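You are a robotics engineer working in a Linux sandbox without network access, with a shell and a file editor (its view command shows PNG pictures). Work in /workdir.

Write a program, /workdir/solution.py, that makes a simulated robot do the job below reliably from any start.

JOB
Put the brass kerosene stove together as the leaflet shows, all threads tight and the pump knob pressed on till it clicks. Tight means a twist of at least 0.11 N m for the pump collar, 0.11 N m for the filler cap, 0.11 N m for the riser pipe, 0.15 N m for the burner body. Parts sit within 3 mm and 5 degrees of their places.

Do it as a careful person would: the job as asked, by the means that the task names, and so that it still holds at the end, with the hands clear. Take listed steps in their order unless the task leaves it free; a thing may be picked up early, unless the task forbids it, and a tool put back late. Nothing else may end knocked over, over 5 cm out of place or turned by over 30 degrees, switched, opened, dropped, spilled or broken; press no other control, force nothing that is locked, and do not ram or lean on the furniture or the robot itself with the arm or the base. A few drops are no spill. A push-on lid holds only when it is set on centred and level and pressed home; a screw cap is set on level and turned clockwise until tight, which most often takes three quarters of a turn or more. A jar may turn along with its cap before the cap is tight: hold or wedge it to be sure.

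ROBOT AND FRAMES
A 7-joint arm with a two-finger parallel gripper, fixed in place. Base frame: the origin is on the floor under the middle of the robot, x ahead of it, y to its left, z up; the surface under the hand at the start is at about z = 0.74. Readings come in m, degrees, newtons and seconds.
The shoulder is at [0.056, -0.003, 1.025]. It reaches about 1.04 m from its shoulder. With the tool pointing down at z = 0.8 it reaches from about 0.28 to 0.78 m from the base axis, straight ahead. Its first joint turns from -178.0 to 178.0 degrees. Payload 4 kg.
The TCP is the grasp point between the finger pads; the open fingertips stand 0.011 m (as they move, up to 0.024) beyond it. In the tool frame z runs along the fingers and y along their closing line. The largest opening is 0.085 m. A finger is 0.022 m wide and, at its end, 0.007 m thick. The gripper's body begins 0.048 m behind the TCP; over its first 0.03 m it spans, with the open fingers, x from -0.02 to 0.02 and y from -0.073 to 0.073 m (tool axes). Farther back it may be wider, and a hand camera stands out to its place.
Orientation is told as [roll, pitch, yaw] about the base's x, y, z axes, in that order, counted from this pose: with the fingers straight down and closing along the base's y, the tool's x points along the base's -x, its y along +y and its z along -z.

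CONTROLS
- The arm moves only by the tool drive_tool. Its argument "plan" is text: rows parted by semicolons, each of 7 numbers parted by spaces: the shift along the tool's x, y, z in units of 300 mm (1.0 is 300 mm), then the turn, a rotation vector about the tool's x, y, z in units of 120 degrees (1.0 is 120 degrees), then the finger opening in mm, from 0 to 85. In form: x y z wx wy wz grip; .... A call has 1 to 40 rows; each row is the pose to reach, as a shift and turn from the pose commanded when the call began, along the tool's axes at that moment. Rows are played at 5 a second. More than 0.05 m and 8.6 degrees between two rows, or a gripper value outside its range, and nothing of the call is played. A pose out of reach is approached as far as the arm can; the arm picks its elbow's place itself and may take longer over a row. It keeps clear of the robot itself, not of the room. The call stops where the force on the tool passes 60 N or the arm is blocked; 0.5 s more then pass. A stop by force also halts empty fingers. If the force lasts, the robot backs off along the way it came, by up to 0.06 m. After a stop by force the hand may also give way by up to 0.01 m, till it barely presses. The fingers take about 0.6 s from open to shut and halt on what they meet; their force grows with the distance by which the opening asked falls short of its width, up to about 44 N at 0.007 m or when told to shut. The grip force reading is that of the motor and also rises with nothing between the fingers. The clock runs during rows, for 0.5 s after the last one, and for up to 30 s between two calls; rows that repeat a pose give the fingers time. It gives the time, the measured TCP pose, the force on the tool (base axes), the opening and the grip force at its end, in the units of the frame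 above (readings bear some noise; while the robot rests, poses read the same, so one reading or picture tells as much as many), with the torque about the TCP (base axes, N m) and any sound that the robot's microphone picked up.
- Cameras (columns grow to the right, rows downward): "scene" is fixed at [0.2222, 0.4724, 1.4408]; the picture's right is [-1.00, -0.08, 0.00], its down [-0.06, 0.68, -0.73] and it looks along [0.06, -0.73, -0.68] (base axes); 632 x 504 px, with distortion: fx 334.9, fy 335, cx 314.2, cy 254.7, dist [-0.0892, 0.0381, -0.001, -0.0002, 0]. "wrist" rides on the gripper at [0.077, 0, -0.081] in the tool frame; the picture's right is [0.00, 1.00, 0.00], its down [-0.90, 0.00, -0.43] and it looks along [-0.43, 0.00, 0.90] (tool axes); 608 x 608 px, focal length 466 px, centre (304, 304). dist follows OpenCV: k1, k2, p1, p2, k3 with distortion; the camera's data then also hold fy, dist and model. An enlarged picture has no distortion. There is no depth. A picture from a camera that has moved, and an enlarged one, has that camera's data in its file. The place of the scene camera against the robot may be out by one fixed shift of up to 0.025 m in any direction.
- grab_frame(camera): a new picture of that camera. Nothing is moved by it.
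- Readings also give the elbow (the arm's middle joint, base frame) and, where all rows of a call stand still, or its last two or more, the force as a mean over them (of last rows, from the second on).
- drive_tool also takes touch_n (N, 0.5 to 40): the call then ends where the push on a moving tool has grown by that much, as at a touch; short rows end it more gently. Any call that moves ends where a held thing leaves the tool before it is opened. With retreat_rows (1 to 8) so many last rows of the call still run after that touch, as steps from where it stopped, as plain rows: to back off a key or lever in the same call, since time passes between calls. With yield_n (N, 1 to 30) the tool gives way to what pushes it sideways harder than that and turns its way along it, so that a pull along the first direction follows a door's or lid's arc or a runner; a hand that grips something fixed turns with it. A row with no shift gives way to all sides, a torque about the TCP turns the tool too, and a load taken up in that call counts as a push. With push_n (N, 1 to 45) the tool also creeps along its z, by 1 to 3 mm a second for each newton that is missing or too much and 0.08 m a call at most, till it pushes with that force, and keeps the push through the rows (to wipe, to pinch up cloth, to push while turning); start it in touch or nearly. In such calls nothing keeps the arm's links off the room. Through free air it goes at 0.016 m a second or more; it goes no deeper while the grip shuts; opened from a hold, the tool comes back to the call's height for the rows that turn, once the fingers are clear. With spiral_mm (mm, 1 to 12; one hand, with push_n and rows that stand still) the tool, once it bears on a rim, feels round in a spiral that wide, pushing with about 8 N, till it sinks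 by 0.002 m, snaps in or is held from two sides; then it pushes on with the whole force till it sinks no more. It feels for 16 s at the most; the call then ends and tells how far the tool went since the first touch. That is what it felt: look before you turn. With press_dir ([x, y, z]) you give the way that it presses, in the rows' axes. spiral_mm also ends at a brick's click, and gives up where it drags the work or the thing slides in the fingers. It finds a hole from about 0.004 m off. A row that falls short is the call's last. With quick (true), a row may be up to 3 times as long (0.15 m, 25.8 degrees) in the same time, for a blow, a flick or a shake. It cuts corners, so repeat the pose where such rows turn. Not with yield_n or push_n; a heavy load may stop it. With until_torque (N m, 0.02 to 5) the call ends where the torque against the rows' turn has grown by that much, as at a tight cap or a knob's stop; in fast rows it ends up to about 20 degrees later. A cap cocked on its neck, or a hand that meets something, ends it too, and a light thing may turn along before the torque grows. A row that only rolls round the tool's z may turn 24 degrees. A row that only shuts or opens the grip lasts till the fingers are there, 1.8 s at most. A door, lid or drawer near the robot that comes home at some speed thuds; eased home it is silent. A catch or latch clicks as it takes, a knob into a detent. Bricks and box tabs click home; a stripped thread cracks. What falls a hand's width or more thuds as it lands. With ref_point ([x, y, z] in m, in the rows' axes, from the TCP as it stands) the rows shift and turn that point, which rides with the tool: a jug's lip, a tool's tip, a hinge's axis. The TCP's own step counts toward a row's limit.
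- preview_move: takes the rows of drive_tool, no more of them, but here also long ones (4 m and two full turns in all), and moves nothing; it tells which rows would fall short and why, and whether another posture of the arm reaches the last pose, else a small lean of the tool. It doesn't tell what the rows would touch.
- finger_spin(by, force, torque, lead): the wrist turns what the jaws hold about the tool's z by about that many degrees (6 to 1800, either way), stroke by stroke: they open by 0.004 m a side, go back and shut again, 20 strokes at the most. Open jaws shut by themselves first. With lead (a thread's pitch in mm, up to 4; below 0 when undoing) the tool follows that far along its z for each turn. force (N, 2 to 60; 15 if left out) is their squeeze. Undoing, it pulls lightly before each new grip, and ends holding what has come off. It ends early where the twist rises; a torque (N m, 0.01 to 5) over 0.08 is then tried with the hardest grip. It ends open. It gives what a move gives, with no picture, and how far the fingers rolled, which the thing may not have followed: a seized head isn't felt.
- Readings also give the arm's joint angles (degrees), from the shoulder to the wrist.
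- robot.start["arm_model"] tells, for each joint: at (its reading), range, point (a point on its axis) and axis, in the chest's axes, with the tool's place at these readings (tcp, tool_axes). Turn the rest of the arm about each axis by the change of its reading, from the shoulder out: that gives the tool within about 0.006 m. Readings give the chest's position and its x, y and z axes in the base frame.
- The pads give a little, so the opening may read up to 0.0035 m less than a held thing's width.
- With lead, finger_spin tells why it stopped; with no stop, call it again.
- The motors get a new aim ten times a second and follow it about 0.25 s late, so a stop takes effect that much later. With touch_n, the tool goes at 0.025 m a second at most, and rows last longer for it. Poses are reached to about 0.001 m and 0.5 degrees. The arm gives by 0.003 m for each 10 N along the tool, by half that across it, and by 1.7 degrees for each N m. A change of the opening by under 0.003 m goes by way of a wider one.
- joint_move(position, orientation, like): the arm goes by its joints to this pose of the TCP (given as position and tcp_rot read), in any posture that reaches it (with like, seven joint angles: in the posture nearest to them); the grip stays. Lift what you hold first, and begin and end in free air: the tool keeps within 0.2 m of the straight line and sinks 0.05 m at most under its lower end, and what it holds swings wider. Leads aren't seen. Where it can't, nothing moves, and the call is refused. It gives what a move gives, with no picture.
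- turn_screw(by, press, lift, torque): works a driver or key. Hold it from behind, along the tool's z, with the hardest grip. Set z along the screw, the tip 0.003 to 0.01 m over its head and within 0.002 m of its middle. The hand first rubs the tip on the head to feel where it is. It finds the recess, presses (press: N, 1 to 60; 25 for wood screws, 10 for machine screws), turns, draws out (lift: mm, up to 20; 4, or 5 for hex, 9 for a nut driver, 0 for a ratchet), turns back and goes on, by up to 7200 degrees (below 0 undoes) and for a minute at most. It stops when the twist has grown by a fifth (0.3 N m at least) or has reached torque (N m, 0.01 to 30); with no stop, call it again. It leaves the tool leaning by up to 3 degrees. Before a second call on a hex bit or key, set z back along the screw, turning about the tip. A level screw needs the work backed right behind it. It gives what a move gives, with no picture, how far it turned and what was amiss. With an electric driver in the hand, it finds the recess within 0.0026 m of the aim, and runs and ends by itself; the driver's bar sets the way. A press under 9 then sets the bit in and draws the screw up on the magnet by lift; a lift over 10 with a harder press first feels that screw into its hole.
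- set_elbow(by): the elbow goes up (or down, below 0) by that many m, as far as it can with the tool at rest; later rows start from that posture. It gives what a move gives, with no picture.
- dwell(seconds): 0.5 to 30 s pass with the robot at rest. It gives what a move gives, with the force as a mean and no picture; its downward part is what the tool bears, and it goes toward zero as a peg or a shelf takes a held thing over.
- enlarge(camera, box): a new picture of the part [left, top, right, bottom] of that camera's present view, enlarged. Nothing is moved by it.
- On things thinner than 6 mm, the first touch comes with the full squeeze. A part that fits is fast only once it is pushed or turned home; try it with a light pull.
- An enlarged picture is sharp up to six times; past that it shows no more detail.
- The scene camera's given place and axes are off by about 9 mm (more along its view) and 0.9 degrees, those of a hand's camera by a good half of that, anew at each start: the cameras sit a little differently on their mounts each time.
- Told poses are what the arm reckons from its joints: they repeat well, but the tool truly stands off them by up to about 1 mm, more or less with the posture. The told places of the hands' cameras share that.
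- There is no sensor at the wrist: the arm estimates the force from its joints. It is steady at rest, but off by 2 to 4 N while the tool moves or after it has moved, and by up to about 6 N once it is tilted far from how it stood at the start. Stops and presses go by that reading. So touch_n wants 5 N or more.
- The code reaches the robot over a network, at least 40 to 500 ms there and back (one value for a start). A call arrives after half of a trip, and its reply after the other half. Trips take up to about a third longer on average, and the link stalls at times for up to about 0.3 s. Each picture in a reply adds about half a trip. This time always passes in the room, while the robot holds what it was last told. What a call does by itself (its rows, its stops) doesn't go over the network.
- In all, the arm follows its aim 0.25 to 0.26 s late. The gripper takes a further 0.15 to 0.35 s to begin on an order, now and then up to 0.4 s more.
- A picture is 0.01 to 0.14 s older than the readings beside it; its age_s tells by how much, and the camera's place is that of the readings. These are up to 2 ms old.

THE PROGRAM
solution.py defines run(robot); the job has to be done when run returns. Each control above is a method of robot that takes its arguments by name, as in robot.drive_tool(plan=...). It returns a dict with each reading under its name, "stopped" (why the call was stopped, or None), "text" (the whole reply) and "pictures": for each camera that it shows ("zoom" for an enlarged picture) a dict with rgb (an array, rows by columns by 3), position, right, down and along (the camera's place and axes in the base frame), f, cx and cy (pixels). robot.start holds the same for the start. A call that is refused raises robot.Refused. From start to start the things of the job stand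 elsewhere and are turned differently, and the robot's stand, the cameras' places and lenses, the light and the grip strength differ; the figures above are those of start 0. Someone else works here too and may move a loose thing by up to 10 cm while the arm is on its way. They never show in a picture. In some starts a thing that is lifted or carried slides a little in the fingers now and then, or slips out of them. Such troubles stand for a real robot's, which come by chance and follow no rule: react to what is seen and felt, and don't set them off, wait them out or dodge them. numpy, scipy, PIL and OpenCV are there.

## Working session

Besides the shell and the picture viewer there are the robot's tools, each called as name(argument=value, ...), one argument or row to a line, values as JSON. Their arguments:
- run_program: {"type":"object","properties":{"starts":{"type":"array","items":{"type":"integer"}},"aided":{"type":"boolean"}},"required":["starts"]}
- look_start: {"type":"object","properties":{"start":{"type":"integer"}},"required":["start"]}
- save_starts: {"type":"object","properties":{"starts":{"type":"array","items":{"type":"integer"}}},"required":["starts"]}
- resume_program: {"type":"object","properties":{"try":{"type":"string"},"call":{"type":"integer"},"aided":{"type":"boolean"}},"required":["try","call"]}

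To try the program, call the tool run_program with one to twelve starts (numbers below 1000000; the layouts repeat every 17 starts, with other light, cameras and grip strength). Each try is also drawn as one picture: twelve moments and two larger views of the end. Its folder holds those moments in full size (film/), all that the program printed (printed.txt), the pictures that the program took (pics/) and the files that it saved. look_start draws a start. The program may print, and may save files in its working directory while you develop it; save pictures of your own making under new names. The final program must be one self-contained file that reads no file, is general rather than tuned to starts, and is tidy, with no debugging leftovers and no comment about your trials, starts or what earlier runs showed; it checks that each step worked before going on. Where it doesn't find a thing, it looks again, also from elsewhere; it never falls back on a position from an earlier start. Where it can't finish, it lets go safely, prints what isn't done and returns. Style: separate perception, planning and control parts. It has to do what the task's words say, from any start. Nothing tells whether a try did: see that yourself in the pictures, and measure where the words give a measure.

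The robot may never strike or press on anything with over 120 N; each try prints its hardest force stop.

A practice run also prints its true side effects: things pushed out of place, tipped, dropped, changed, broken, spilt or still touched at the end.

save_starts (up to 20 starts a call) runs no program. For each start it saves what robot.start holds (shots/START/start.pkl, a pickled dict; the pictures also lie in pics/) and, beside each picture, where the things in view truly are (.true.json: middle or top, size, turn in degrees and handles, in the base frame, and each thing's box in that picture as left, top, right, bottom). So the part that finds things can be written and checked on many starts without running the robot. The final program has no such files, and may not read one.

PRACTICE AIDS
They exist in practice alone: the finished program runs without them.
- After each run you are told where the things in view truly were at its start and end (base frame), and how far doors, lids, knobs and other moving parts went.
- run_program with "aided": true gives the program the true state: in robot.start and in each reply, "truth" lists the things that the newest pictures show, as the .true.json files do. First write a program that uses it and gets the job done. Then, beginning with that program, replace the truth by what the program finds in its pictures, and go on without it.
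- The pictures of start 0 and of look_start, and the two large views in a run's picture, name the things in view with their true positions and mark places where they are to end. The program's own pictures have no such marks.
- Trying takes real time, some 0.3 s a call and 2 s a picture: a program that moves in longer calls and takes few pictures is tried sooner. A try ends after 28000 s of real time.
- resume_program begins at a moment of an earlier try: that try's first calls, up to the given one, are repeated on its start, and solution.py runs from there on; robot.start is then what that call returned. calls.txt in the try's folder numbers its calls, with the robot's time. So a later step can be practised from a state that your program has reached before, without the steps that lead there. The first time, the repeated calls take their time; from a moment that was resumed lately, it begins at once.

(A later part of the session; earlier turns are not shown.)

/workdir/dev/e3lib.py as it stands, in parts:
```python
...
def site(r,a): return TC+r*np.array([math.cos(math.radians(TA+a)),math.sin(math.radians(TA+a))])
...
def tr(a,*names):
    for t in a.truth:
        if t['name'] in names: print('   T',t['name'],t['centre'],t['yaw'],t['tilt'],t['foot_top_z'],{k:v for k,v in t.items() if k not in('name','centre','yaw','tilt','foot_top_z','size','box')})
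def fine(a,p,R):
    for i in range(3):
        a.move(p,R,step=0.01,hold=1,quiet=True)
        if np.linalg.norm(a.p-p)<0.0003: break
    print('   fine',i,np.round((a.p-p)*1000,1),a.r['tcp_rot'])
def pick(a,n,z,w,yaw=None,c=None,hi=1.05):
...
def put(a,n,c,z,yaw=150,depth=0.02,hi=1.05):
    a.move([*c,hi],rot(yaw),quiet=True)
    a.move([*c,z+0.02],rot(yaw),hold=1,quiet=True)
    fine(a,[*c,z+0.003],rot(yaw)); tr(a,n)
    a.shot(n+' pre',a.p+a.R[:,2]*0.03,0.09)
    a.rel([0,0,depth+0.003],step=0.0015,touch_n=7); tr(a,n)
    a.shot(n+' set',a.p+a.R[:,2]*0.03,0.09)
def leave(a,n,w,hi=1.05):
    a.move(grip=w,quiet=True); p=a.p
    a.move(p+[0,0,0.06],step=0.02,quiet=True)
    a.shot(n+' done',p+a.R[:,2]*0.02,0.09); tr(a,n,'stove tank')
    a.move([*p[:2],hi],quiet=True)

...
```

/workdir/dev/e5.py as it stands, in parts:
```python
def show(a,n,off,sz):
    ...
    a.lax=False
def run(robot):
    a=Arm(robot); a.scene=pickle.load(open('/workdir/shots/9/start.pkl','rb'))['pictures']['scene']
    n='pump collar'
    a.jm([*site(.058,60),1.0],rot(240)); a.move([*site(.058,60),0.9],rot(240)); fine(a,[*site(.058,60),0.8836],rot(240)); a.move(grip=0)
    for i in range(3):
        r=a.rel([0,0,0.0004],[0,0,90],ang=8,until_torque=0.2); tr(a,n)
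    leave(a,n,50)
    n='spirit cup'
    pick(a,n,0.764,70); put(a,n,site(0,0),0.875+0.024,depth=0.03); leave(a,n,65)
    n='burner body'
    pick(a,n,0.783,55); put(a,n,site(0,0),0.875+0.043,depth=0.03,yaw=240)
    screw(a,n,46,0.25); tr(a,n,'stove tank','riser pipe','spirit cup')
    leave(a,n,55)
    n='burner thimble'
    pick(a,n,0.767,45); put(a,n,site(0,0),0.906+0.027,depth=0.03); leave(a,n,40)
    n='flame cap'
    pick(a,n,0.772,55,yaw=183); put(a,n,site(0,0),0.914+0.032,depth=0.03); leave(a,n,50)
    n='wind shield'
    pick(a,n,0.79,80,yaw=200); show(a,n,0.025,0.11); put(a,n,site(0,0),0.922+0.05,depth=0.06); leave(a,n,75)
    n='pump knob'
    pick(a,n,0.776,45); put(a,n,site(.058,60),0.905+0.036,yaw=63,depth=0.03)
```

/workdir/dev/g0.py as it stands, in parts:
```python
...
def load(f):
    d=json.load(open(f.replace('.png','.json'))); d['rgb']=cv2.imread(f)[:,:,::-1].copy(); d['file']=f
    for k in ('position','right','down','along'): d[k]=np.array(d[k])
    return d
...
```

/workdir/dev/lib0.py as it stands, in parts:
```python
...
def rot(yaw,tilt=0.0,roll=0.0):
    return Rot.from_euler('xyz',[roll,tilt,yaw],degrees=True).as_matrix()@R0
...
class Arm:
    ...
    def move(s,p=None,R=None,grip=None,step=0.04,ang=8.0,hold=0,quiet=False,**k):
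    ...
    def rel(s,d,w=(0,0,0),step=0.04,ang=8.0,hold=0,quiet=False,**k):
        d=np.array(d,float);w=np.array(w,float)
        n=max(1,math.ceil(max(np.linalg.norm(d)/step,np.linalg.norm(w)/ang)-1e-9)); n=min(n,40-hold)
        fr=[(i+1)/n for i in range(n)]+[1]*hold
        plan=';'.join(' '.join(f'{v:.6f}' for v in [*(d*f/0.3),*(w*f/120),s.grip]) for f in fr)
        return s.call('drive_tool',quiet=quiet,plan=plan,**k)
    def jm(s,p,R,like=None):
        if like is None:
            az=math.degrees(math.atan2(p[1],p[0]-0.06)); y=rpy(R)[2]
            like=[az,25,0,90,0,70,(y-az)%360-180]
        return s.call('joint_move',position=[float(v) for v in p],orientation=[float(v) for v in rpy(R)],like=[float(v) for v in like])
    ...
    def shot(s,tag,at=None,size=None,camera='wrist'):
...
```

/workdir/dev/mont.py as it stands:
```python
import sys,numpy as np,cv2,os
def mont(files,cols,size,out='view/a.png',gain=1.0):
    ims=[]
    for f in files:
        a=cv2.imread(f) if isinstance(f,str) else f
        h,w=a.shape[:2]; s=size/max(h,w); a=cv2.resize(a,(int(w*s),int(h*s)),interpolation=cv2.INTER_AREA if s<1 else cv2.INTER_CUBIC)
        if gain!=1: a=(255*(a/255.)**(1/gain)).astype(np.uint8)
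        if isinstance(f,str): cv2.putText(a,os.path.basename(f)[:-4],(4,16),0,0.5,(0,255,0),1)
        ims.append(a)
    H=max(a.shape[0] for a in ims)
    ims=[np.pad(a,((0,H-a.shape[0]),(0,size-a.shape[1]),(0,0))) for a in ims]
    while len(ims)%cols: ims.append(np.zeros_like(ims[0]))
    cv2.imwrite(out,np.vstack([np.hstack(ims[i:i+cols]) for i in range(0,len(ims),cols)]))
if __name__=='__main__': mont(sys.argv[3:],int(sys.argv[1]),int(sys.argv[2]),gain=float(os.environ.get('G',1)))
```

```bash
cd /workdir; grep -v shot runs/011*/printed.txt | cut -c1-190 | head -60;  python3 dev/mont.py 8 245 $(ls runs/011_start9/pics/*zoom.png | tail -32)
```

```text
1 joint_move 4.6s 414.3 [0.3443, -0.1396, 1.0001] [0.1, -0.3, -120.1] [-2.6, -1.6, -2.4] [0.29, -0.36, 0.12] 0.0496 0.1 84 []
2 drive_tool 0.4s 415.5 [0.3439, -0.1397, 0.9004] [-0.3, 0.4, -120.1] [-2.4, -1.2, -2.4] [0.29, -0.4, 0.14] 0.0496 0.1 80 []
   fine 2 [ 0.1 -0.1  0.2] [-0.1, 0.2, -120.1]
6 drive_tool 0.8s 420.2 [0.3439, -0.1405, 0.8837] [-0.1, 0.2, -120.1] [-2.3, -0.4, -0.8] [0.13, -0.24, 0.04] 0.0304 25.4 79 ['mean force: [-2.51, -0.35, -0.86]']
7 drive_tool 3.3s 423.9 [0.3432, -0.1401, 0.8836] [-0.3, -0.2, 179.1] [-3.4, 0.4, -1.1] [0.24, -0.47, 0.05] 0.0296 25.8 24 ['stopped in row 10: the torque grew by the amount asked; the comma
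   T pump collar [0.344, -0.14, 0.863] 106.0 0 [0.855, 0.871] {}
8 drive_tool 2.6s 426.6 [0.3437, -0.1395, 0.8837] [-0.3, -0.3, 128.4] [-4.0, -0.6, -1.0] [0.29, -0.54, -0.01] 0.0296 25.8 -21 ['stopped in row 8: the torque grew by the amount asked; the com
   T pump collar [0.344, -0.14, 0.863] 56.0 0 [0.855, 0.871] {}
9 drive_tool 0.9s 427.6 [0.3437, -0.1395, 0.8837] [-0.3, -0.3, 126.4] [-4.1, -0.9, -1.2] [0.13, -0.64, -0.01] 0.0296 25.7 -23 ['stopped in row 2: the torque grew by the amount asked; the com
   T pump collar [0.344, -0.14, 0.863] 54.0 0 [0.855, 0.871] {}
   T stove tank [0.33, -0.191, 0.803] 93.0 0 [0.74, 0.865] {}
   T pump collar [0.344, -0.14, 0.863] 54.0 0 [0.855, 0.871] {}
== spirit cup
14 joint_move 0.7s 433.8 [0.364, -0.3631, 1.0499] [-0.2, 0.0, 129.9] [-3.5, -0.2, -0.1] [0.24, -0.39, 0.05] 0.0496 0.0 4 []
[-43.8, 22.8, 10.0, 77.1, -4.1, 80.4, 3.7]
   fine 2 [ 0.4 -0.2  0.1] [0.0, 0.1, 129.9]
19 drive_tool 1.2s 441.8 [0.3635, -0.3631, 0.7643] [0.0, -0.3, 130.0] [-2.5, -1.6, -1.2] [0.37, -0.36, 0.11] 0.0532 26.0 7 ['mean force: [-2.4, -1.8, -1.09]']
   fine 2 [-0.1  0.5  0.5] [-0.1, -0.4, 149.9]
   T spirit cup [0.318, -0.192, 0.886] 22.0 0 [0.878, 0.893] {}
28 drive_tool 2.0s 456.2 [0.3179, -0.1918, 0.8834] [-0.1, -0.4, 149.9] [-5.7, -2.2, -1.5] [0.33, -0.73, 0.2] 0.0532 25.6 8 ["stopped in row 14: the force on the tool changed by as much as wa
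   T spirit cup [0.319, -0.192, 0.867] 22.0 0 [0.859, 0.874] {}
   T stove tank [0.33, -0.191, 0.803] 93.0 0 [0.74, 0.865] {}
   T spirit cup [0.319, -0.192, 0.867] 22.0 0 [0.859, 0.874] {}
== burner body
34 joint_move 0.9s 463.5 [0.2262, -0.4118, 1.0497] [-0.1, 0.0, 111.8] [-4.5, -1.2, -2.6] [0.26, -0.7, 0.14] 0.0656 0.0 0 []
[-67.1, 18.8, 1.6, 82.9, -0.6, 78.3, 0.5]
   fine 2 [-0.1 -0.5 -0.1] [-0.1, 0.0, 111.8]
39 drive_tool 0.8s 470.9 [0.226, -0.4125, 0.7829] [-0.1, 0.3, 112.1] [-4.5, -1.3, -0.4] [0.22, -0.64, 0.05] 0.0372 26.2 3 ['mean force: [-4.19, -1.98, 0.16]']
   fine 2 [-0.6  0.2  0.2] [0.2, 0.0, -120.2]
   T burner body [0.317, -0.193, 0.9] -65.0 1 [0.878, 0.921] {}
48 drive_tool 1.4s 485.4 [0.3175, -0.1912, 0.9158] [0.1, 0.0, -120.2] [-3.0, -0.6, -3.6] [0.15, -0.48, 0.13] 0.0372 26.2 89 ["stopped in row 6: the force on the tool changed by as much as wa
   T burner body [0.317, -0.192, 0.894] -65.0 0 [0.873, 0.916] {}
50 drive_tool 3.2s 488.8 [0.3174, -0.1916, 0.9155] [0.1, 0.3, 59.9] [-2.5, -1.9, -2.9] [0.28, -0.36, 0.09] 0.0372 26.2 -43 []
   T burner body [0.318, -0.191, 0.894] 115.0 0 [0.872, 0.916] {}
   fine 2 [-0.1  0.1  0.2] [-0.1, -0.3, -120.1]
57 drive_tool 4.2s 504.8 [0.3183, -0.1911, 0.915] [0.1, -0.2, 60.1] [-3.8, 2.4, -1.5] [0.3, -0.61, 0.19] 0.0372 25.3 -30 []
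   T burner body [0.318, -0.192, 0.888] -63.0 0 [0.867, 0.91] {}
   fine 0 [ 0.2  0.1 -0.1] [0.1, 0.2, -119.9]
62 drive_tool 3.6s 517.6 [0.3181, -0.1914, 0.9145] [0.1, -0.3, 59.5] [-4.3, 3.7, -1.1] [-0.02, -0.46, 0.12] 0.0372 26.1 -28 []
   T burner body [0.318, -0.192, 0.888] 116.0 0 [0.866, 0.909] {}
   fine 2 [-0.2 -0.3  0.1] [-0.2, 0.1, -119.9]
69 drive_tool 4.9s 534.1 [0.3185, -0.191, 0.9141] [-0.1, -0.4, 59.9] [-3.8, 1.7, -1.3] [0.32, -0.73, 0.16] 0.0372 25.6 -27 []
   T burner body [0.318, -0.192, 0.887] -64.0 0 [0.865, 0.908] {}
   fine 0 [ 0.1 -0.1  0. ] [0.2, -0.2, -119.9]
74 drive_tool 4.4s 546.6 [0.3183, -0.1911, 0.9129] [0.0, -0.2, 59.8] [-3.2, 4.2, 0.0] [-0.09, -0.36, 0.13] 0.0372 25.4 -25 []
   T burner body [0.318, -0.192, 0.886] 116.0 0 [0.865, 0.908] {}
   fine 2 [-0.6  0.  -0.7] [-0.1, 0.0, -119.8]
81 drive_tool 5.2s 562.4 [0.3184, -0.1912, 0.9119] [-0.1, -0.5, 60.0] [-2.1, 4.1, -1.2] [0.03, -0.66, 0.22] 0.0372 25.8 -23 []
   T burner body [0.318, -0.192, 0.885] -64.0 0 [0.864, 0.907] {}
   fine 2 [0.  0.1 0.2] [0.1, 0.1, -119.9]
88 drive_tool 4.4s 577.5 [0.3182, -0.1914, 0.9114] [-0.1, -0.1, 59.9] [-3.8, 1.6, 1.7] [0.48, -0.64, 0.12] 0.0372 25.5 -22 []
   T burner body [0.318, -0.192, 0.885] 115.0 0 [0.863, 0.906] {}
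   fine 2 [-0.3 -0.4  0.9] [-0.4, 0.1, -119.7]
95 drive_tool 1.4s 590.8 [0.3172, -0.1925, 0.912] [-0.4, 0.1, -142.4] [-2.1, 0.0, -2.0] [-0.04, -0.27, -0.03] 0.0372 25.7 100 ['stopped in row 3: the torque grew by the amount asked; the com
   T burner body [0.318, -0.192, 0.885] 94.0 0 [0.863, 0.906] {}
[10.8, 18.8, 60.9, 121.6, -21.4, 51.4, 100.1]
   T stove tank [0.33, -0.191, 0.803] 93.0 0 [0.74, 0.865] {}
   T spirit cup [0.318, -0.192, 0.867] 23.0 0 [0.859, 0.874] {}
   T riser pipe [0.318, -0.192, 0.844] -115.0 0 [0.812, 0.875] {}
   T burner body [0.318, -0.192, 0.885] 94.0 0 [0.863, 0.906] {}
```

View /workdir/view/a.png

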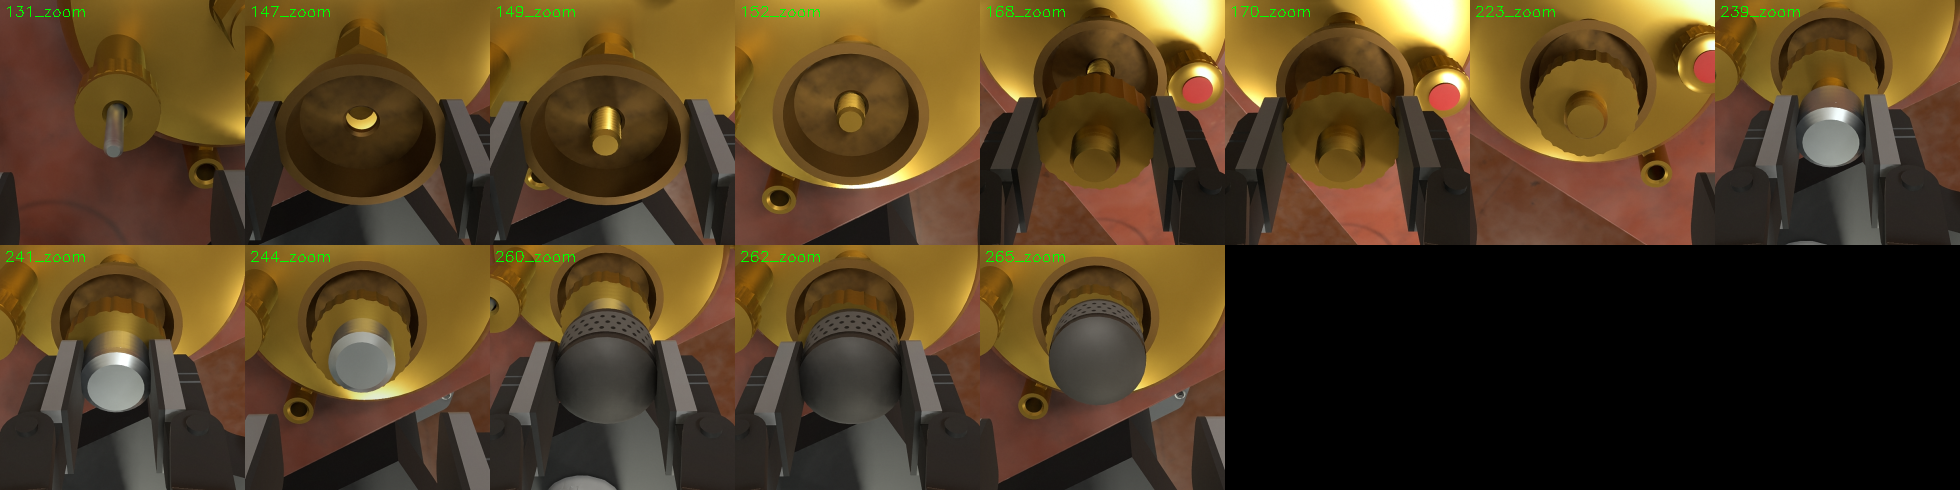

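```bash
cd /workdir; tail -2 runs/011*/calls.txt; python3 - <<'E'
s=open('dev/e5.py').read()
s=s[:s.index("def run(")]+'''
def run(robot):
    a=Arm(robot); a.scene=pickle.load(open('/workdir/shots/9/start.pkl','rb'))['pictures']['scene']
    n='wind shield'; R=rot(200,-10); c=np.array([0.255,0.079,0.775]); off=-R[:,2]*0.012
    a.move(c+off+[0,0,0.06],R,grip=80); fine(a,c+off,R); a.move(grip=0); a.move(c+off+[0,0,0.3],R)
    show(a,n,0.025,0.11)
    R=rot(150,-10); c=np.array([*site(0,0),0.925+0.035])
    a.move(c+off+[0,0,0.1],R); a.move(c+off+[0,0,0.02],R); fine(a,c+off,R); tr(a,n); a.shot(n,c,0.1)
    a.move(a.p-[0,0,0.07],step=0.002,touch_n=7); tr(a,n); leave(a,n,75)
    n='pump knob'
    pick(a,n,0.776,45); put(a,n,site(.058,60),0.897+0.036,yaw=243,depth=0.03)
    for i in range(8):
        r=a.rel([0,0,0.002],step=0.001,hold=2); tr(a,n,'pump rod')
        if 'click' in r['text']: print(r.keys()); break
    leave(a,n,40)
    for k,c in enumerate([(0.397,0.07),(0.395,0.115),(0.393,0.16)]):
        n='stove leg'
        pick(a,n,0.915,30,yaw=243,c=c,hi=1.13); put(a,n,site(.094,120*k),0.8+0.169,yaw=[183,123,243][k],depth=0.065,hi=1.13); leave(a,n,30,hi=1.1)
    for yaw in (90,180,270):
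        a.move([*site(0,0),1.1],rot(yaw)); a.shot('legs')
    c=np.array([0.575,-0.493,0.75])
    for yaw,t in ((135,0),(225,0),(135,20)):
        R=rot(yaw,t); a.jm(c+[-0.03,0.03,0]-R[:,2]*0.16,R); a.shot('ring'); tr(a,'pan ring')
'''
open('dev/e6.py','w').write(s)
E
cat dev/lib0.py dev/e3lib.py dev/e6.py > solution.py
```

```text
234 659.9 s joint_move
235 662.7 s drive_tool
```

resume_program(
  try="011_start9",
  call=234,
  aided=true,
)

```text
start 9: the program ran to its end; ended at 848 s after 121 calls; force stops 1, the hardest at 90 N; side effects: none; picture: runs/012_start9/film.png
truly, at the start (base frame, m): stove tank middle [0.33, -0.191, 0.803], turned 93.0 degrees; pump rod middle [0.399, 0.025, 0.79], turned -87.0 degrees; spirit cup middle [0.364, -0.363, 0.747], turned 2.0 degrees; burner thimble middle [0.511, -0.177, 0.748], turned 44.0 degrees; flame cap middle [0.488, 0.134, 0.752], turned -135.0 degrees; wind shield middle [0.255, 0.079, 0.765], turned 165.0 degrees; stove leg middle [0.397, 0.07, 0.835], turned -87.0 degrees; stove leg middle [0.395, 0.115, 0.835], turned -87.0 degrees; stove leg middle [0.393, 0.16, 0.835], turned -87.0 degrees; pan ring middle [0.575, -0.493, 0.75], turned -143.0 degrees; filler cap middle [0.289, -0.572, 0.75], turned -106.0 degrees; riser pipe middle [0.4, -0.02, 0.809], turned -87.0 degrees; pump collar middle [0.291, -0.379, 0.748], turned 13.0 degrees; burner body middle [0.226, -0.412, 0.761], turned 167.0 degrees; pump knob middle [0.355, -0.502, 0.753], turned 132.0 degrees; leaflet middle [0.668, -0.024, 0.873], turned -94.0 degrees
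truly, at the end (base frame, m): stove tank middle [0.318, -0.195, 0.803], turned 92.0 degrees; spirit cup middle [0.307, -0.195, 0.867], turned 12.0 degrees; burner thimble middle [0.531, -0.197, 0.748], turned 20.0 degrees; flame cap middle [0.495, -0.242, 0.752], turned -5.0 degrees; wind shield middle [0.322, -0.191, 0.905], turned 116.0 degrees; stove leg middle [0.415, -0.186, 0.829], turned -148.0 degrees; stove leg middle [0.516, -0.41, 0.745], turned -36.0 degrees; pan ring middle [0.575, -0.493, 0.75], turned -143.0 degrees; filler cap middle [0.337, -0.244, 0.826], turned -69.0 degrees; riser pipe middle [0.307, -0.195, 0.844], turned -122.0 degrees; burner body middle [0.307, -0.195, 0.885], turned 86.0 degrees; idli plate middle [0.32, -0.752, 0.754], turned -90.0 degrees; leaflet middle [0.668, -0.024, 0.873], turned -94.0 degrees; idli plate middle [0.485, -0.846, 0.754], turned -90.0 degrees
00.9 [0.3926, 0.1594, 0.9148] [0.1, 0.1, -116.7] [-3.4, -0.4, -0.4] [0.12, -0.55, 0.06] 0.01 25.6 36 ['mean force: [-3.32, -0.25, -0.42]', 'stops so far: 1, the hardest at 90 N']
   fine 2 [ 0.2 -0.3  0.2] [-0.1, -0.1, -116.9]
   T stove leg [0.415, -0.186, 0.829] -148.0 0 [0.74, 0.918] {}
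   T stove leg [0.378, -0.085, 0.745] 103.0 90 [0.738, 0.752] {}
   T stove leg [0.276, -0.276, 0.893] -88.0 0 [0.804, 0.982] {}
103 shot stove leg pre
104 drive_tool 1.6s 814.4 [0.2754, -0.2759, 0.9684] [-0.2, -0.1, -116.9] [-4.9, -0.3, 0.1] [0.16, -0.64, 0.15] 0.01 25.9 126 ['stops so far: 1, the hardest at 90 N', "stopped in row 6: the force on the tool changed by as much as was asked; the commanded pose now lies on the row's line, as far along as the tool got"]
   T stove leg [0.415, -0.186, 0.829] -148.0 0 [0.74, 0.918] {}
   T stove leg [0.378, -0.085, 0.745] 103.0 90 [0.738, 0.752] {}
   T stove leg [0.275, -0.276, 0.889] -88.0 0 [0.8, 0.978] {}
105 shot stove leg set
108 shot stove leg done
   T stove tank [0.318, -0.195, 0.803] 92.0 0 [0.74, 0.865] {}
   T stove leg [0.415, -0.186, 0.829] -148.0 0 [0.74, 0.918] {}
   T stove leg [0.378, -0.085, 0.745] 103.0 90 [0.738, 0.752] {}
   T stove leg [0.464, -0.373, 0.745] -36.0 90 [0.738, 0.752] {}
110 drive_tool 1.7s 823.4 [0.3172, -0.1916, 1.1003] [-0.4, -0.1, 89.9] [-4.5, -1.3, -2.0] [0.25, -0.59, 0.08] 0.03 0.0 -52 ['stops so far: 1, the hardest at 90 N']
111 shot legs
112 drive_tool 1.3s 826.6 [0.3174, -0.1927, 1.1] [-0.2, -0.1, -179.9] [-2.7, -1.7, -1.0] [0.39, -0.47, 0.08] 0.03 0.1 38 ['stops so far: 1, the hardest at 90 N']
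113 shot legs
114 drive_tool 1.2s 829.9 [0.3176, -0.1925, 1.0999] [0.1, 0.0, -89.9] [-3.7, -0.5, -0.8] [0.17, -0.55, 0.06] 0.03 0.1 128 ['stops so far: 1, the hardest at 90 N']
115 shot legs
116 joint_move 3.2s 837.1 [0.5455, -0.4632, 0.9106] [0.0, 0.1, 135.0] [-4.0, -1.8, 0.3] [0.32, -0.62, 0.01] 0.03 0.0 5 ['stops so far: 1, the hardest at 90 N']
117 shot ring
   T pan ring [0.575, -0.493, 0.75] -143.0 0 [0.74, 0.76] {}
118 joint_move 2.1s 842.7 [0.5451, -0.4631, 0.9096] [0.1, -0.1, -135.1] [-2.6, -1.0, -0.6] [0.22, -0.38, 0.06] 0.03 0.1 94 ['stops so far: 1, the hardest at 90 N']
119 shot ring
   T pan ring [0.575, -0.493, 0.75] -143.0 0 [0.74, 0.76] {}
120 joint_move 1.8s 847.5 [0.5062, -0.4244, 0.9007] [-0.2, 19.9, 134.8] [-4.7, -2.9, -2.8] [0.44, -0.74, 0.46] 0.03 0.1 21 ['stops so far: 1, the hardest at 90 N']
121 shot ring
   T pan ring [0.575, -0.493, 0.75] -143.0 0 [0.74, 0.76] {}
```

```bash
cd /workdir; grep -v "shot\|stove tank" runs/012*/printed.txt | cut -c1-190 | head -64;  python3 dev/mont.py 8 245 $(ls runs/012_start9/pics/*{zoom,wrist}.png | tail -32)
```

```text
1 drive_tool 0.7s 655.8 [0.2563, 0.0782, 0.8461] [0.2, -10.4, -160.1] [-2.3, -1.3, -1.0] [0.19, -0.38, 0.07] 0.0804 0.1 -5 ['stops so far: 1, the hardest at 90 N']
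   fine 2 [ 0.1 -0.3 -0.1] [0.2, -9.9, -160.1]
5 drive_tool 1.0s 661.9 [0.2572, 0.0795, 0.7869] [0.1, -9.9, -160.1] [-3.5, -1.0, 1.2] [0.26, -0.46, 0.18] 0.0604 25.7 -8 ['mean force: [-3.55, -1.8, 1.48]', 'stops so far: 1, the hardest at
6 drive_tool 1.6s 664.2 [0.2566, 0.0796, 1.0871] [-0.1, -9.9, -159.7] [-3.7, -1.7, -2.5] [0.3, -0.53, 0.11] 0.0604 25.4 0 ['stops so far: 1, the hardest at 90 N']
14 drive_tool 1.1s 679.4 [0.3189, -0.1912, 1.0716] [0.3, -10.1, 150.0] [-2.6, -2.1, -0.6] [0.39, -0.43, 0.12] 0.0604 26.0 10 ['stops so far: 1, the hardest at 90 N']
15 drive_tool 1.0s 680.4 [0.3197, -0.1913, 0.9917] [-0.2, -10.1, 150.1] [-2.2, -0.5, -0.3] [0.08, -0.32, -0.01] 0.0604 25.8 12 ['stops so far: 1, the hardest at 90 N']
   fine 2 [ 0.3 -0.2 -0.1] [0.1, -9.8, 150.1]
   T wind shield [0.317, -0.19, 0.95] 115.0 0 [0.925, 0.975] {}
20 drive_tool 2.9s 688.2 [0.3196, -0.1916, 0.9425] [0.1, -9.8, 150.1] [-2.6, -1.2, 1.8] [0.25, -0.38, 0.03] 0.0604 25.8 14 ['stops so far: 1, the hardest at 90 N', "stopped in row 17: the fo
   T wind shield [0.317, -0.19, 0.921] 115.0 1 [0.896, 0.946] {}
   T wind shield [0.322, -0.191, 0.905] 116.0 32 [0.864, 0.947] {}
== pump knob
25 joint_move 1.1s 695.2 [0.3548, -0.5023, 1.0493] [-0.1, 0.0, 120.5] [-2.7, -0.9, -1.5] [0.22, -0.3, 0.09] 0.0752 0.1 6 ['stops so far: 1, the hardest at 90 N']
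[-53.1, 39.6, 16.3, 49.2, -10.5, 92.2, 5.9]
   fine 2 [-0.4 -0.1 -0.2] [-0.1, 0.0, 120.5]
30 drive_tool 0.6s 702.6 [0.3548, -0.5021, 0.7759] [-0.1, 0.0, 120.1] [-3.8, -0.4, 0.2] [0.12, -0.53, 0.1] 0.0256 25.8 9 ['mean force: [-3.99, -1.42, 0.26]', 'stops so far: 1, the hardest at
   fine 1 [ 0.2 -0.1 -0.1] [-0.2, -0.3, -116.8]
   T pump knob [0.344, -0.14, 0.913] -105.0 0 [0.9, 0.927] {}
38 drive_tool 1.4s 715.8 [0.344, -0.1412, 0.9333] [-0.2, -0.3, -116.8] [-1.4, -1.7, 1.0] [0.32, -0.23, 0.1] 0.0256 25.6 86 ['stops so far: 1, the hardest at 90 N', "stopped in row 6: the for
   T pump knob [0.344, -0.141, 0.911] -105.0 0 [0.897, 0.924] {}
40 drive_tool 1.4s 717.5 [0.3441, -0.141, 0.9331] [-0.1, -0.4, -116.8] [-2.2, -0.4, 4.1] [0.12, -0.29, 0.06] 0.0256 25.5 86 ['mean force: [-2.16, -0.78, 4.12]', 'stops so far: 1, the hardest
   T pump rod [0.335, -0.143, 0.853] 179.0 1 [0.809, 0.897] {}
   T pump knob [0.344, -0.141, 0.91] -105.0 0 [0.897, 0.924] {}
41 drive_tool 1.3s 718.9 [0.3443, -0.1408, 0.9328] [-0.1, -0.5, -116.8] [-3.7, -0.6, 8.8] [0.08, -0.37, 0.09] 0.0256 26.1 86 ['mean force: [-3.6, -1.1, 9.12]', 'stops so far: 1, the hardest 
   T pump rod [0.335, -0.143, 0.853] 179.0 1 [0.809, 0.897] {}
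   T pump knob [0.344, -0.141, 0.91] -105.0 1 [0.897, 0.924] {}
42 drive_tool 1.4s 720.4 [0.344, -0.1402, 0.927] [-0.2, -0.3, -116.8] [-2.1, -0.5, -0.3] [0.12, -0.36, 0.03] 0.0256 25.4 86 ['mean force: [-2.18, -0.58, -0.19]', 'stops so far: 1, the hardes
   T pump rod [0.334, -0.143, 0.853] 178.0 1 [0.809, 0.898] {}
   T pump knob [0.344, -0.14, 0.905] -105.0 0 [0.891, 0.918] {}
43 drive_tool 1.2s 721.8 [0.3442, -0.1406, 0.9248] [-0.2, -0.3, -116.8] [-3.1, -0.7, -0.6] [0.18, -0.52, 0.03] 0.0256 26.1 86 ['mean force: [-2.96, -0.93, -0.3]', 'stops so far: 1, the harde
   T pump rod [0.334, -0.143, 0.853] 178.0 1 [0.809, 0.898] {}
   T pump knob [0.344, -0.14, 0.902] -105.0 0 [0.889, 0.916] {}
44 drive_tool 1.0s 723.2 [0.3436, -0.1409, 0.9228] [-0.2, -0.3, -116.8] [-2.6, -0.6, -0.1] [0.22, -0.55, 0.02] 0.0256 25.4 86 ['mean force: [-2.59, -0.74, -0.04]', 'stops so far: 1, the hard
   T pump rod [0.334, -0.144, 0.853] 178.0 1 [0.809, 0.898] {}
   T pump knob [0.344, -0.141, 0.9] -105.0 0 [0.887, 0.914] {}
45 drive_tool 1.2s 724.7 [0.3439, -0.1409, 0.921] [-0.1, -0.3, -116.8] [-2.8, -0.7, 0.8] [0.26, -0.64, 0.03] 0.0256 25.9 86 ['mean force: [-3.01, -0.74, 1.08]', 'stops so far: 1, the hardest
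   T pump rod [0.334, -0.144, 0.853] 178.0 1 [0.809, 0.898] {}
   T pump knob [0.344, -0.141, 0.899] -105.0 0 [0.885, 0.912] {}
46 drive_tool 1.2s 726.2 [0.3446, -0.1406, 0.9201] [-0.1, -0.3, -116.8] [-0.3, -0.2, 1.4] [0.22, -0.45, 0.03] 0.0256 25.9 86 ['mean force: [-0.97, -0.54, 2.09]', 'stops so far: 1, the hardes
   T pump rod [0.334, -0.144, 0.853] 178.0 1 [0.809, 0.897] {}
   T pump knob [0.345, -0.141, 0.897] -105.0 0 [0.884, 0.911] {}
47 drive_tool 1.3s 727.6 [0.3453, -0.1402, 0.919] [0.1, -0.3, -116.8] [0.7, -0.1, 4.8] [0.19, -0.56, 0.03] 0.0256 25.5 86 ['mean force: [0.35, 0.41, 5.47]', 'stops so far: 1, the hardest at 
   T pump rod [0.334, -0.144, 0.853] 178.0 1 [0.809, 0.897] {}
   T pump knob [0.346, -0.14, 0.896] -105.0 0 [0.883, 0.91] {}
   T pump knob [0.39, -0.139, 0.753] 23.0 180 [0.74, 0.767] {}
== stove leg
52 joint_move 1.0s 735.3 [0.3969, 0.0703, 1.1299] [-0.1, -0.1, -116.8] [-2.8, -1.7, -1.0] [0.22, -0.52, -0.03] 0.0404 0.1 50 ['stops so far: 1, the hardest at 90 N']
[-5.7, 5.0, -19.3, 86.2, 1.7, 89.3, 49.7]
   fine 2 [ 0.7 -0.2  0.1] [-0.4, 0.0, -117.0]
57 drive_tool 0.6s 742.1 [0.3971, 0.0709, 0.9151] [-0.4, 0.0, -117.0] [-2.9, -0.6, -1.1] [0.24, -0.45, 0.05] 0.01 26.0 45 ['mean force: [-2.71, -0.66, -0.98]', 'stops so far: 1, the hardest 
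   fine 2 [ 0.  -0.  -0.3] [-0.1, 0.3, -177.2]
   T stove leg [0.411, -0.187, 0.892] -148.0 0 [0.803, 0.981] {}
   T stove leg [0.395, 0.115, 0.835] -87.0 0 [0.746, 0.924] {}
   T stove leg [0.393, 0.16, 0.835] -87.0 0 [0.746, 0.924] {}
66 drive_tool 5.7s 761.2 [0.4119, -0.1868, 0.9089] [0.0, 0.3, -177.2] [-3.2, -1.2, 0.4] [0.27, -0.59, 0.11] 0.01 25.9 33 ['stops so far: 1, the hardest at 90 N', "stopped in row 40: the forc
   T stove leg [0.413, -0.187, 0.829] -148.0 2 [0.74, 0.918] {}
   T stove leg [0.395, 0.115, 0.835] -87.0 0 [0.746, 0.924] {}
   T stove leg [0.393, 0.16, 0.835] -87.0 0 [0.746, 0.924] {}
   T stove leg [0.415, -0.186, 0.829] -148.0 0 [0.74, 0.918] {}
   T stove leg [0.395, 0.115, 0.835] -87.0 0 [0.746, 0.924] {}
   T stove leg [0.393, 0.16, 0.835] -87.0 0 [0.746, 0.924] {}
== stove leg
72 joint_move 0.8s 767.9 [0.3948, 0.1156, 1.1301] [-0.1, -0.1, -117.0] [-2.5, -1.5, -0.4] [0.32, -0.41, 0.03] 0.03 0.1 42 ['stops so far: 1, the hardest at 90 N']
[2.0, 6.5, -19.4, 84.6, 2.1, 89.5, 41.8]
```

View /workdir/view/a.png

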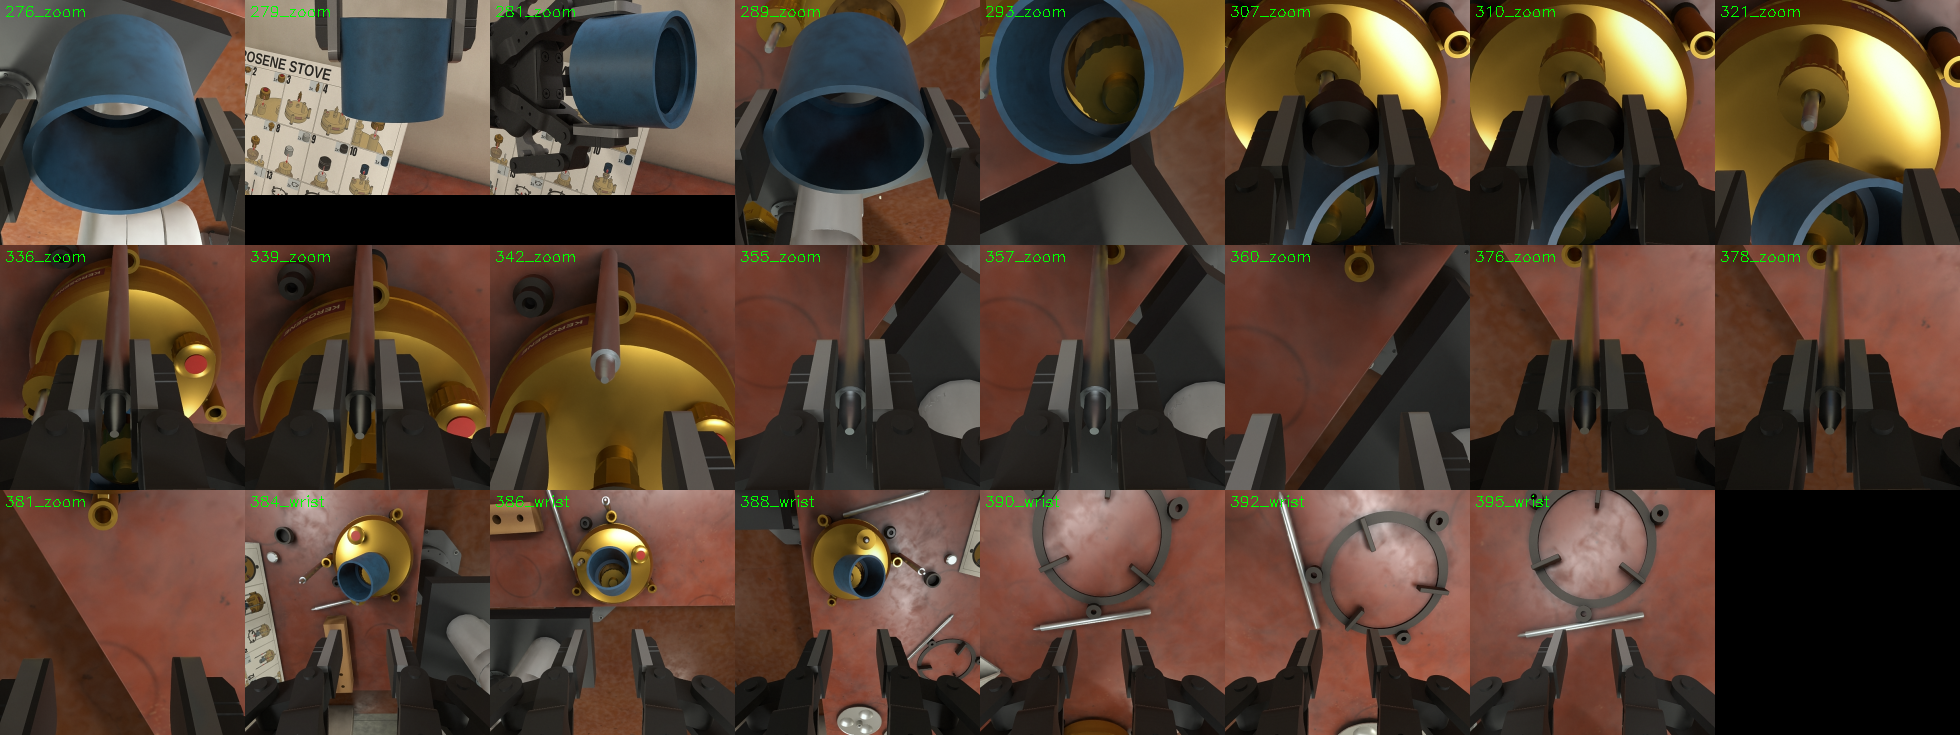

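```bash
cd /workdir; python3 - <<'E'
s=open('dev/e5.py').read()
s=s[:s.index("def run(")]+'''
def run(robot):
    a=Arm(robot); a.scene=pickle.load(open('/workdir/shots/9/start.pkl','rb'))['pictures']['scene']
    n='riser pipe'
    pick(a,n,0.82,45,yaw=183); put(a,n,site(0,0),0.822+0.042); leave(a,n,45)
    n='pump rod'
    pick(a,n,0.837,25,yaw=243); put(a,n,site(.058,60),0.865+0.091,depth=0.06); leave(a,n,25)
    n='pump collar'
    pick(a,n,0.767,50); put(a,n,site(.058,60),0.90+0.027,depth=0.05); leave(a,n,50)
    n='burner body'
    pick(a,n,0.783,55); put(a,n,site(0,0)+[0.002,0],0.8795+0.043,depth=0.03)
    a.rel([0,0,0],hold=2,push_n=10,spiral_mm=3); tr(a,n,'stove tank'); leave(a,n,50)
    n='wind shield'; R=rot(200,-10); c=np.array([0.255,0.079,0.775]); off=-R[:,2]*0.012
    a.jm(c+[0,0,0.27],R)
    a.move(c+off+[0,0,0.06],R,grip=80); fine(a,c+off,R); a.move(grip=0); a.move(c+off+[0,0,0.3],R)
    R=rot(150,-10); c=np.array([*site(0,0),0.925+0.035])
    a.move(c+off+[0,0,0.1],R); a.move(c+off+[0,0,0.02],R); fine(a,c+off,R); tr(a,n); a.shot(n,c,0.1)
    a.move(a.p-[0,0,0.07],step=0.002,touch_n=7); tr(a,n); leave(a,n,75)
    n='pump knob'
    pick(a,n,0.776,45); put(a,n,site(.058,60),0.897+0.036,yaw=243,depth=0.03)
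    for i in range(8):
        r=a.rel([0,0,0.002],step=0.001,hold=2); tr(a,n)
        if 'click' in r['text']: print(r.keys()); break
    leave(a,n,40)
    for k,c in enumerate([(0.397,0.07),(0.395,0.115),(0.393,0.16)]):
        n='stove leg'
        pick(a,n,0.915,30,yaw=243,c=c,hi=1.13); put(a,n,site(.094,120*k),0.8+0.169,yaw=[183,123,243][k],depth=0.065,hi=1.13); leave(a,n,30,hi=1.1)
    for yaw in (90,180,270):
        a.move([*site(0,0),1.1],rot(yaw),grip=85); a.shot('legs')
    c=np.array([0.575,-0.493,0.75])
    for yaw,t in ((135,0),(225,0),(135,20)):
        R=rot(yaw,t); a.jm(c+[-0.02,0.02,0]-R[:,2]*0.16,R); a.shot('ring'); tr(a,'pan ring')
'''
open('dev/e6.py','w').write(s)
E
cat dev/lib0.py dev/e3lib.py dev/e6.py > solution.py
```

```text
(no output)
```

run_program(
  starts=[9],
  aided=true,
)

```text
start 9: the program ran to its end; ended at 321 s after 197 calls; force stops 0; side effects: none; picture: runs/013_start9/film.png
truly, at the start (base frame, m): stove tank middle [0.33, -0.191, 0.803], turned 93.0 degrees; pump rod middle [0.399, 0.025, 0.79], turned -87.0 degrees; spirit cup middle [0.364, -0.363, 0.747], turned 2.0 degrees; burner thimble middle [0.511, -0.177, 0.748], turned 44.0 degrees; flame cap middle [0.488, 0.134, 0.752], turned -135.0 degrees; wind shield middle [0.255, 0.079, 0.765], turned 165.0 degrees; stove leg middle [0.397, 0.07, 0.835], turned -87.0 degrees; stove leg middle [0.395, 0.115, 0.835], turned -87.0 degrees; stove leg middle [0.393, 0.16, 0.835], turned -87.0 degrees; pan ring middle [0.575, -0.493, 0.75], turned -143.0 degrees; filler cap middle [0.289, -0.572, 0.75], turned -106.0 degrees; riser pipe middle [0.4, -0.02, 0.809], turned -87.0 degrees; pump collar middle [0.291, -0.379, 0.748], turned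 13.0 degrees; burner body middle [0.226, -0.412, 0.761], turned 167.0 degrees; pump knob middle [0.355, -0.502, 0.753], turned 132.0 degrees; leaflet middle [0.668, -0.024, 0.873], turned -94.0 degrees
truly, at the end (base frame, m): stove tank middle [0.33, -0.191, 0.803], turned 93.0 degrees; spirit cup middle [0.364, -0.363, 0.747], turned 2.0 degrees; burner thimble middle [0.511, -0.177, 0.748], turned 44.0 degrees; flame cap middle [0.488, 0.134, 0.752], turned -135.0 degrees; wind shield middle [0.317, -0.19, 0.835], turned 118.0 degrees; stove leg middle [0.412, -0.187, 0.851], turned -147.0 degrees; stove leg middle [0.267, -0.113, 0.851], turned 152.0 degrees; stove leg middle [0.275, -0.275, 0.851], turned -87.0 degrees; pan ring middle [0.575, -0.493, 0.75], turned -143.0 degrees; filler cap middle [0.289, -0.572, 0.75], turned -106.0 degrees; riser pipe middle [0.318, -0.192, 0.848], turned -124.0 degrees; pump collar middle [0.34, -0.143, 0.887], turned 52.0 degrees; burner body middle [0.318, -0.192, 0.894], turned -154.0 degrees; pump knob middle [0.381, -0.06, 0.753], turned 5.0 degrees; idli plate middle [0.32, -0.752, 0.754], turned -90.0 degrees; idli plate middle [0.485, -0.846, 0.754], turned -90.0 degrees
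 0.94] {}
   T stove leg [0.393, 0.16, 0.835] -88.0 0 [0.746, 0.924] {}
== stove leg
167 joint_move 1.3s 263.7 [0.3935, 0.1603, 1.1303] [0.1, 0.0, -117.1] [-2.9, -2.2, -1.1] [0.37, -0.5, 0.19] 0.03 0.1 37 []
[23.8, 7.6, -2.0, 82.8, 0.3, 89.6, 37.1]
   fine 1 [ 0.  -0.1  0.2] [0.0, 0.0, -117.2]
171 drive_tool 0.6s 269.5 [0.393, 0.1599, 0.9152] [0.0, 0.0, -117.2] [-1.5, -0.7, -0.3] [0.11, -0.16, 0.14] 0.01 25.9 36 ['mean force: [-1.59, -0.87, -0.24]']
   fine 2 [0.6 0.4 0.3] [0.0, 0.1, -117.1]
   T stove leg [0.412, -0.187, 0.851] -147.0 0 [0.762, 0.94] {}
   T stove leg [0.267, -0.113, 0.851] 152.0 0 [0.762, 0.94] {}
   T stove leg [0.276, -0.276, 0.892] -87.0 0 [0.803, 0.981] {}
179 shot stove leg pre
180 drive_tool 4.3s 287.1 [0.2754, -0.2764, 0.9313] [-0.1, 0.1, -117.1] [-3.3, -0.3, -0.5] [0.18, -0.41, 0.05] 0.01 25.5 130 ["stopped in row 28: the force on the tool changed by as much as was asked; the commanded pose now lies on the row's line, as far along as the tool got"]
   T stove leg [0.412, -0.187, 0.851] -147.0 0 [0.762, 0.94] {}
   T stove leg [0.267, -0.113, 0.851] 152.0 0 [0.762, 0.94] {}
   T stove leg [0.275, -0.276, 0.851] -88.0 0 [0.762, 0.94] {}
181 shot stove leg set
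184 shot stove leg done
   T stove tank [0.33, -0.191, 0.803] 93.0 0 [0.74, 0.865] {}
   T stove leg [0.412, -0.187, 0.851] -147.0 0 [0.762, 0.94] {}
   T stove leg [0.267, -0.113, 0.851] 152.0 0 [0.762, 0.94] {}
   T stove leg [0.275, -0.275, 0.851] -87.0 0 [0.762, 0.94] {}
186 drive_tool 1.5s 296.1 [0.3176, -0.1919, 1.0997] [0.1, 0.2, 90.0] [-2.5, -1.3, -2.0] [0.19, -0.37, 0.02] 0.0852 0.1 -53 []
187 shot legs
188 drive_tool 1.0s 299.4 [0.3172, -0.1922, 1.1003] [0.0, 0.2, 179.9] [-2.7, -0.5, 0.5] [0.15, -0.34, 0.09] 0.0852 0.1 38 []
189 shot legs
190 drive_tool 1.0s 302.6 [0.318, -0.1927, 1.1006] [-0.1, 0.4, -90.0] [-3.7, -1.3, -1.1] [0.21, -0.61, 0.07] 0.0852 0.1 128 []
191 shot legs
192 joint_move 2.3s 309.9 [0.5555, -0.473, 0.9101] [0.1, 0.0, 135.3] [-2.5, -1.0, -2.2] [0.28, -0.36, 0.03] 0.0852 0.1 4 []
193 shot ring
   T pan ring [0.575, -0.493, 0.75] -143.0 0 [0.74, 0.76] {}
194 joint_move 1.8s 315.5 [0.555, -0.4731, 0.9101] [0.1, -0.2, -135.1] [-1.5, -1.5, -1.2] [0.21, -0.19, 0.07] 0.0852 0.0 93 []
195 shot ring
   T pan ring [0.575, -0.493, 0.75] -143.0 0 [0.74, 0.76] {}
196 joint_move 1.5s 320.3 [0.5169, -0.4346, 0.901] [-0.2, 19.9, 134.8] [-3.7, -0.8, -2.5] [0.1, -0.53, 0.2] 0.0852 0.1 20 []
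197 shot ring
   T pan ring [0.575, -0.493, 0.75] -143.0 0 [0.74, 0.76] {}
```

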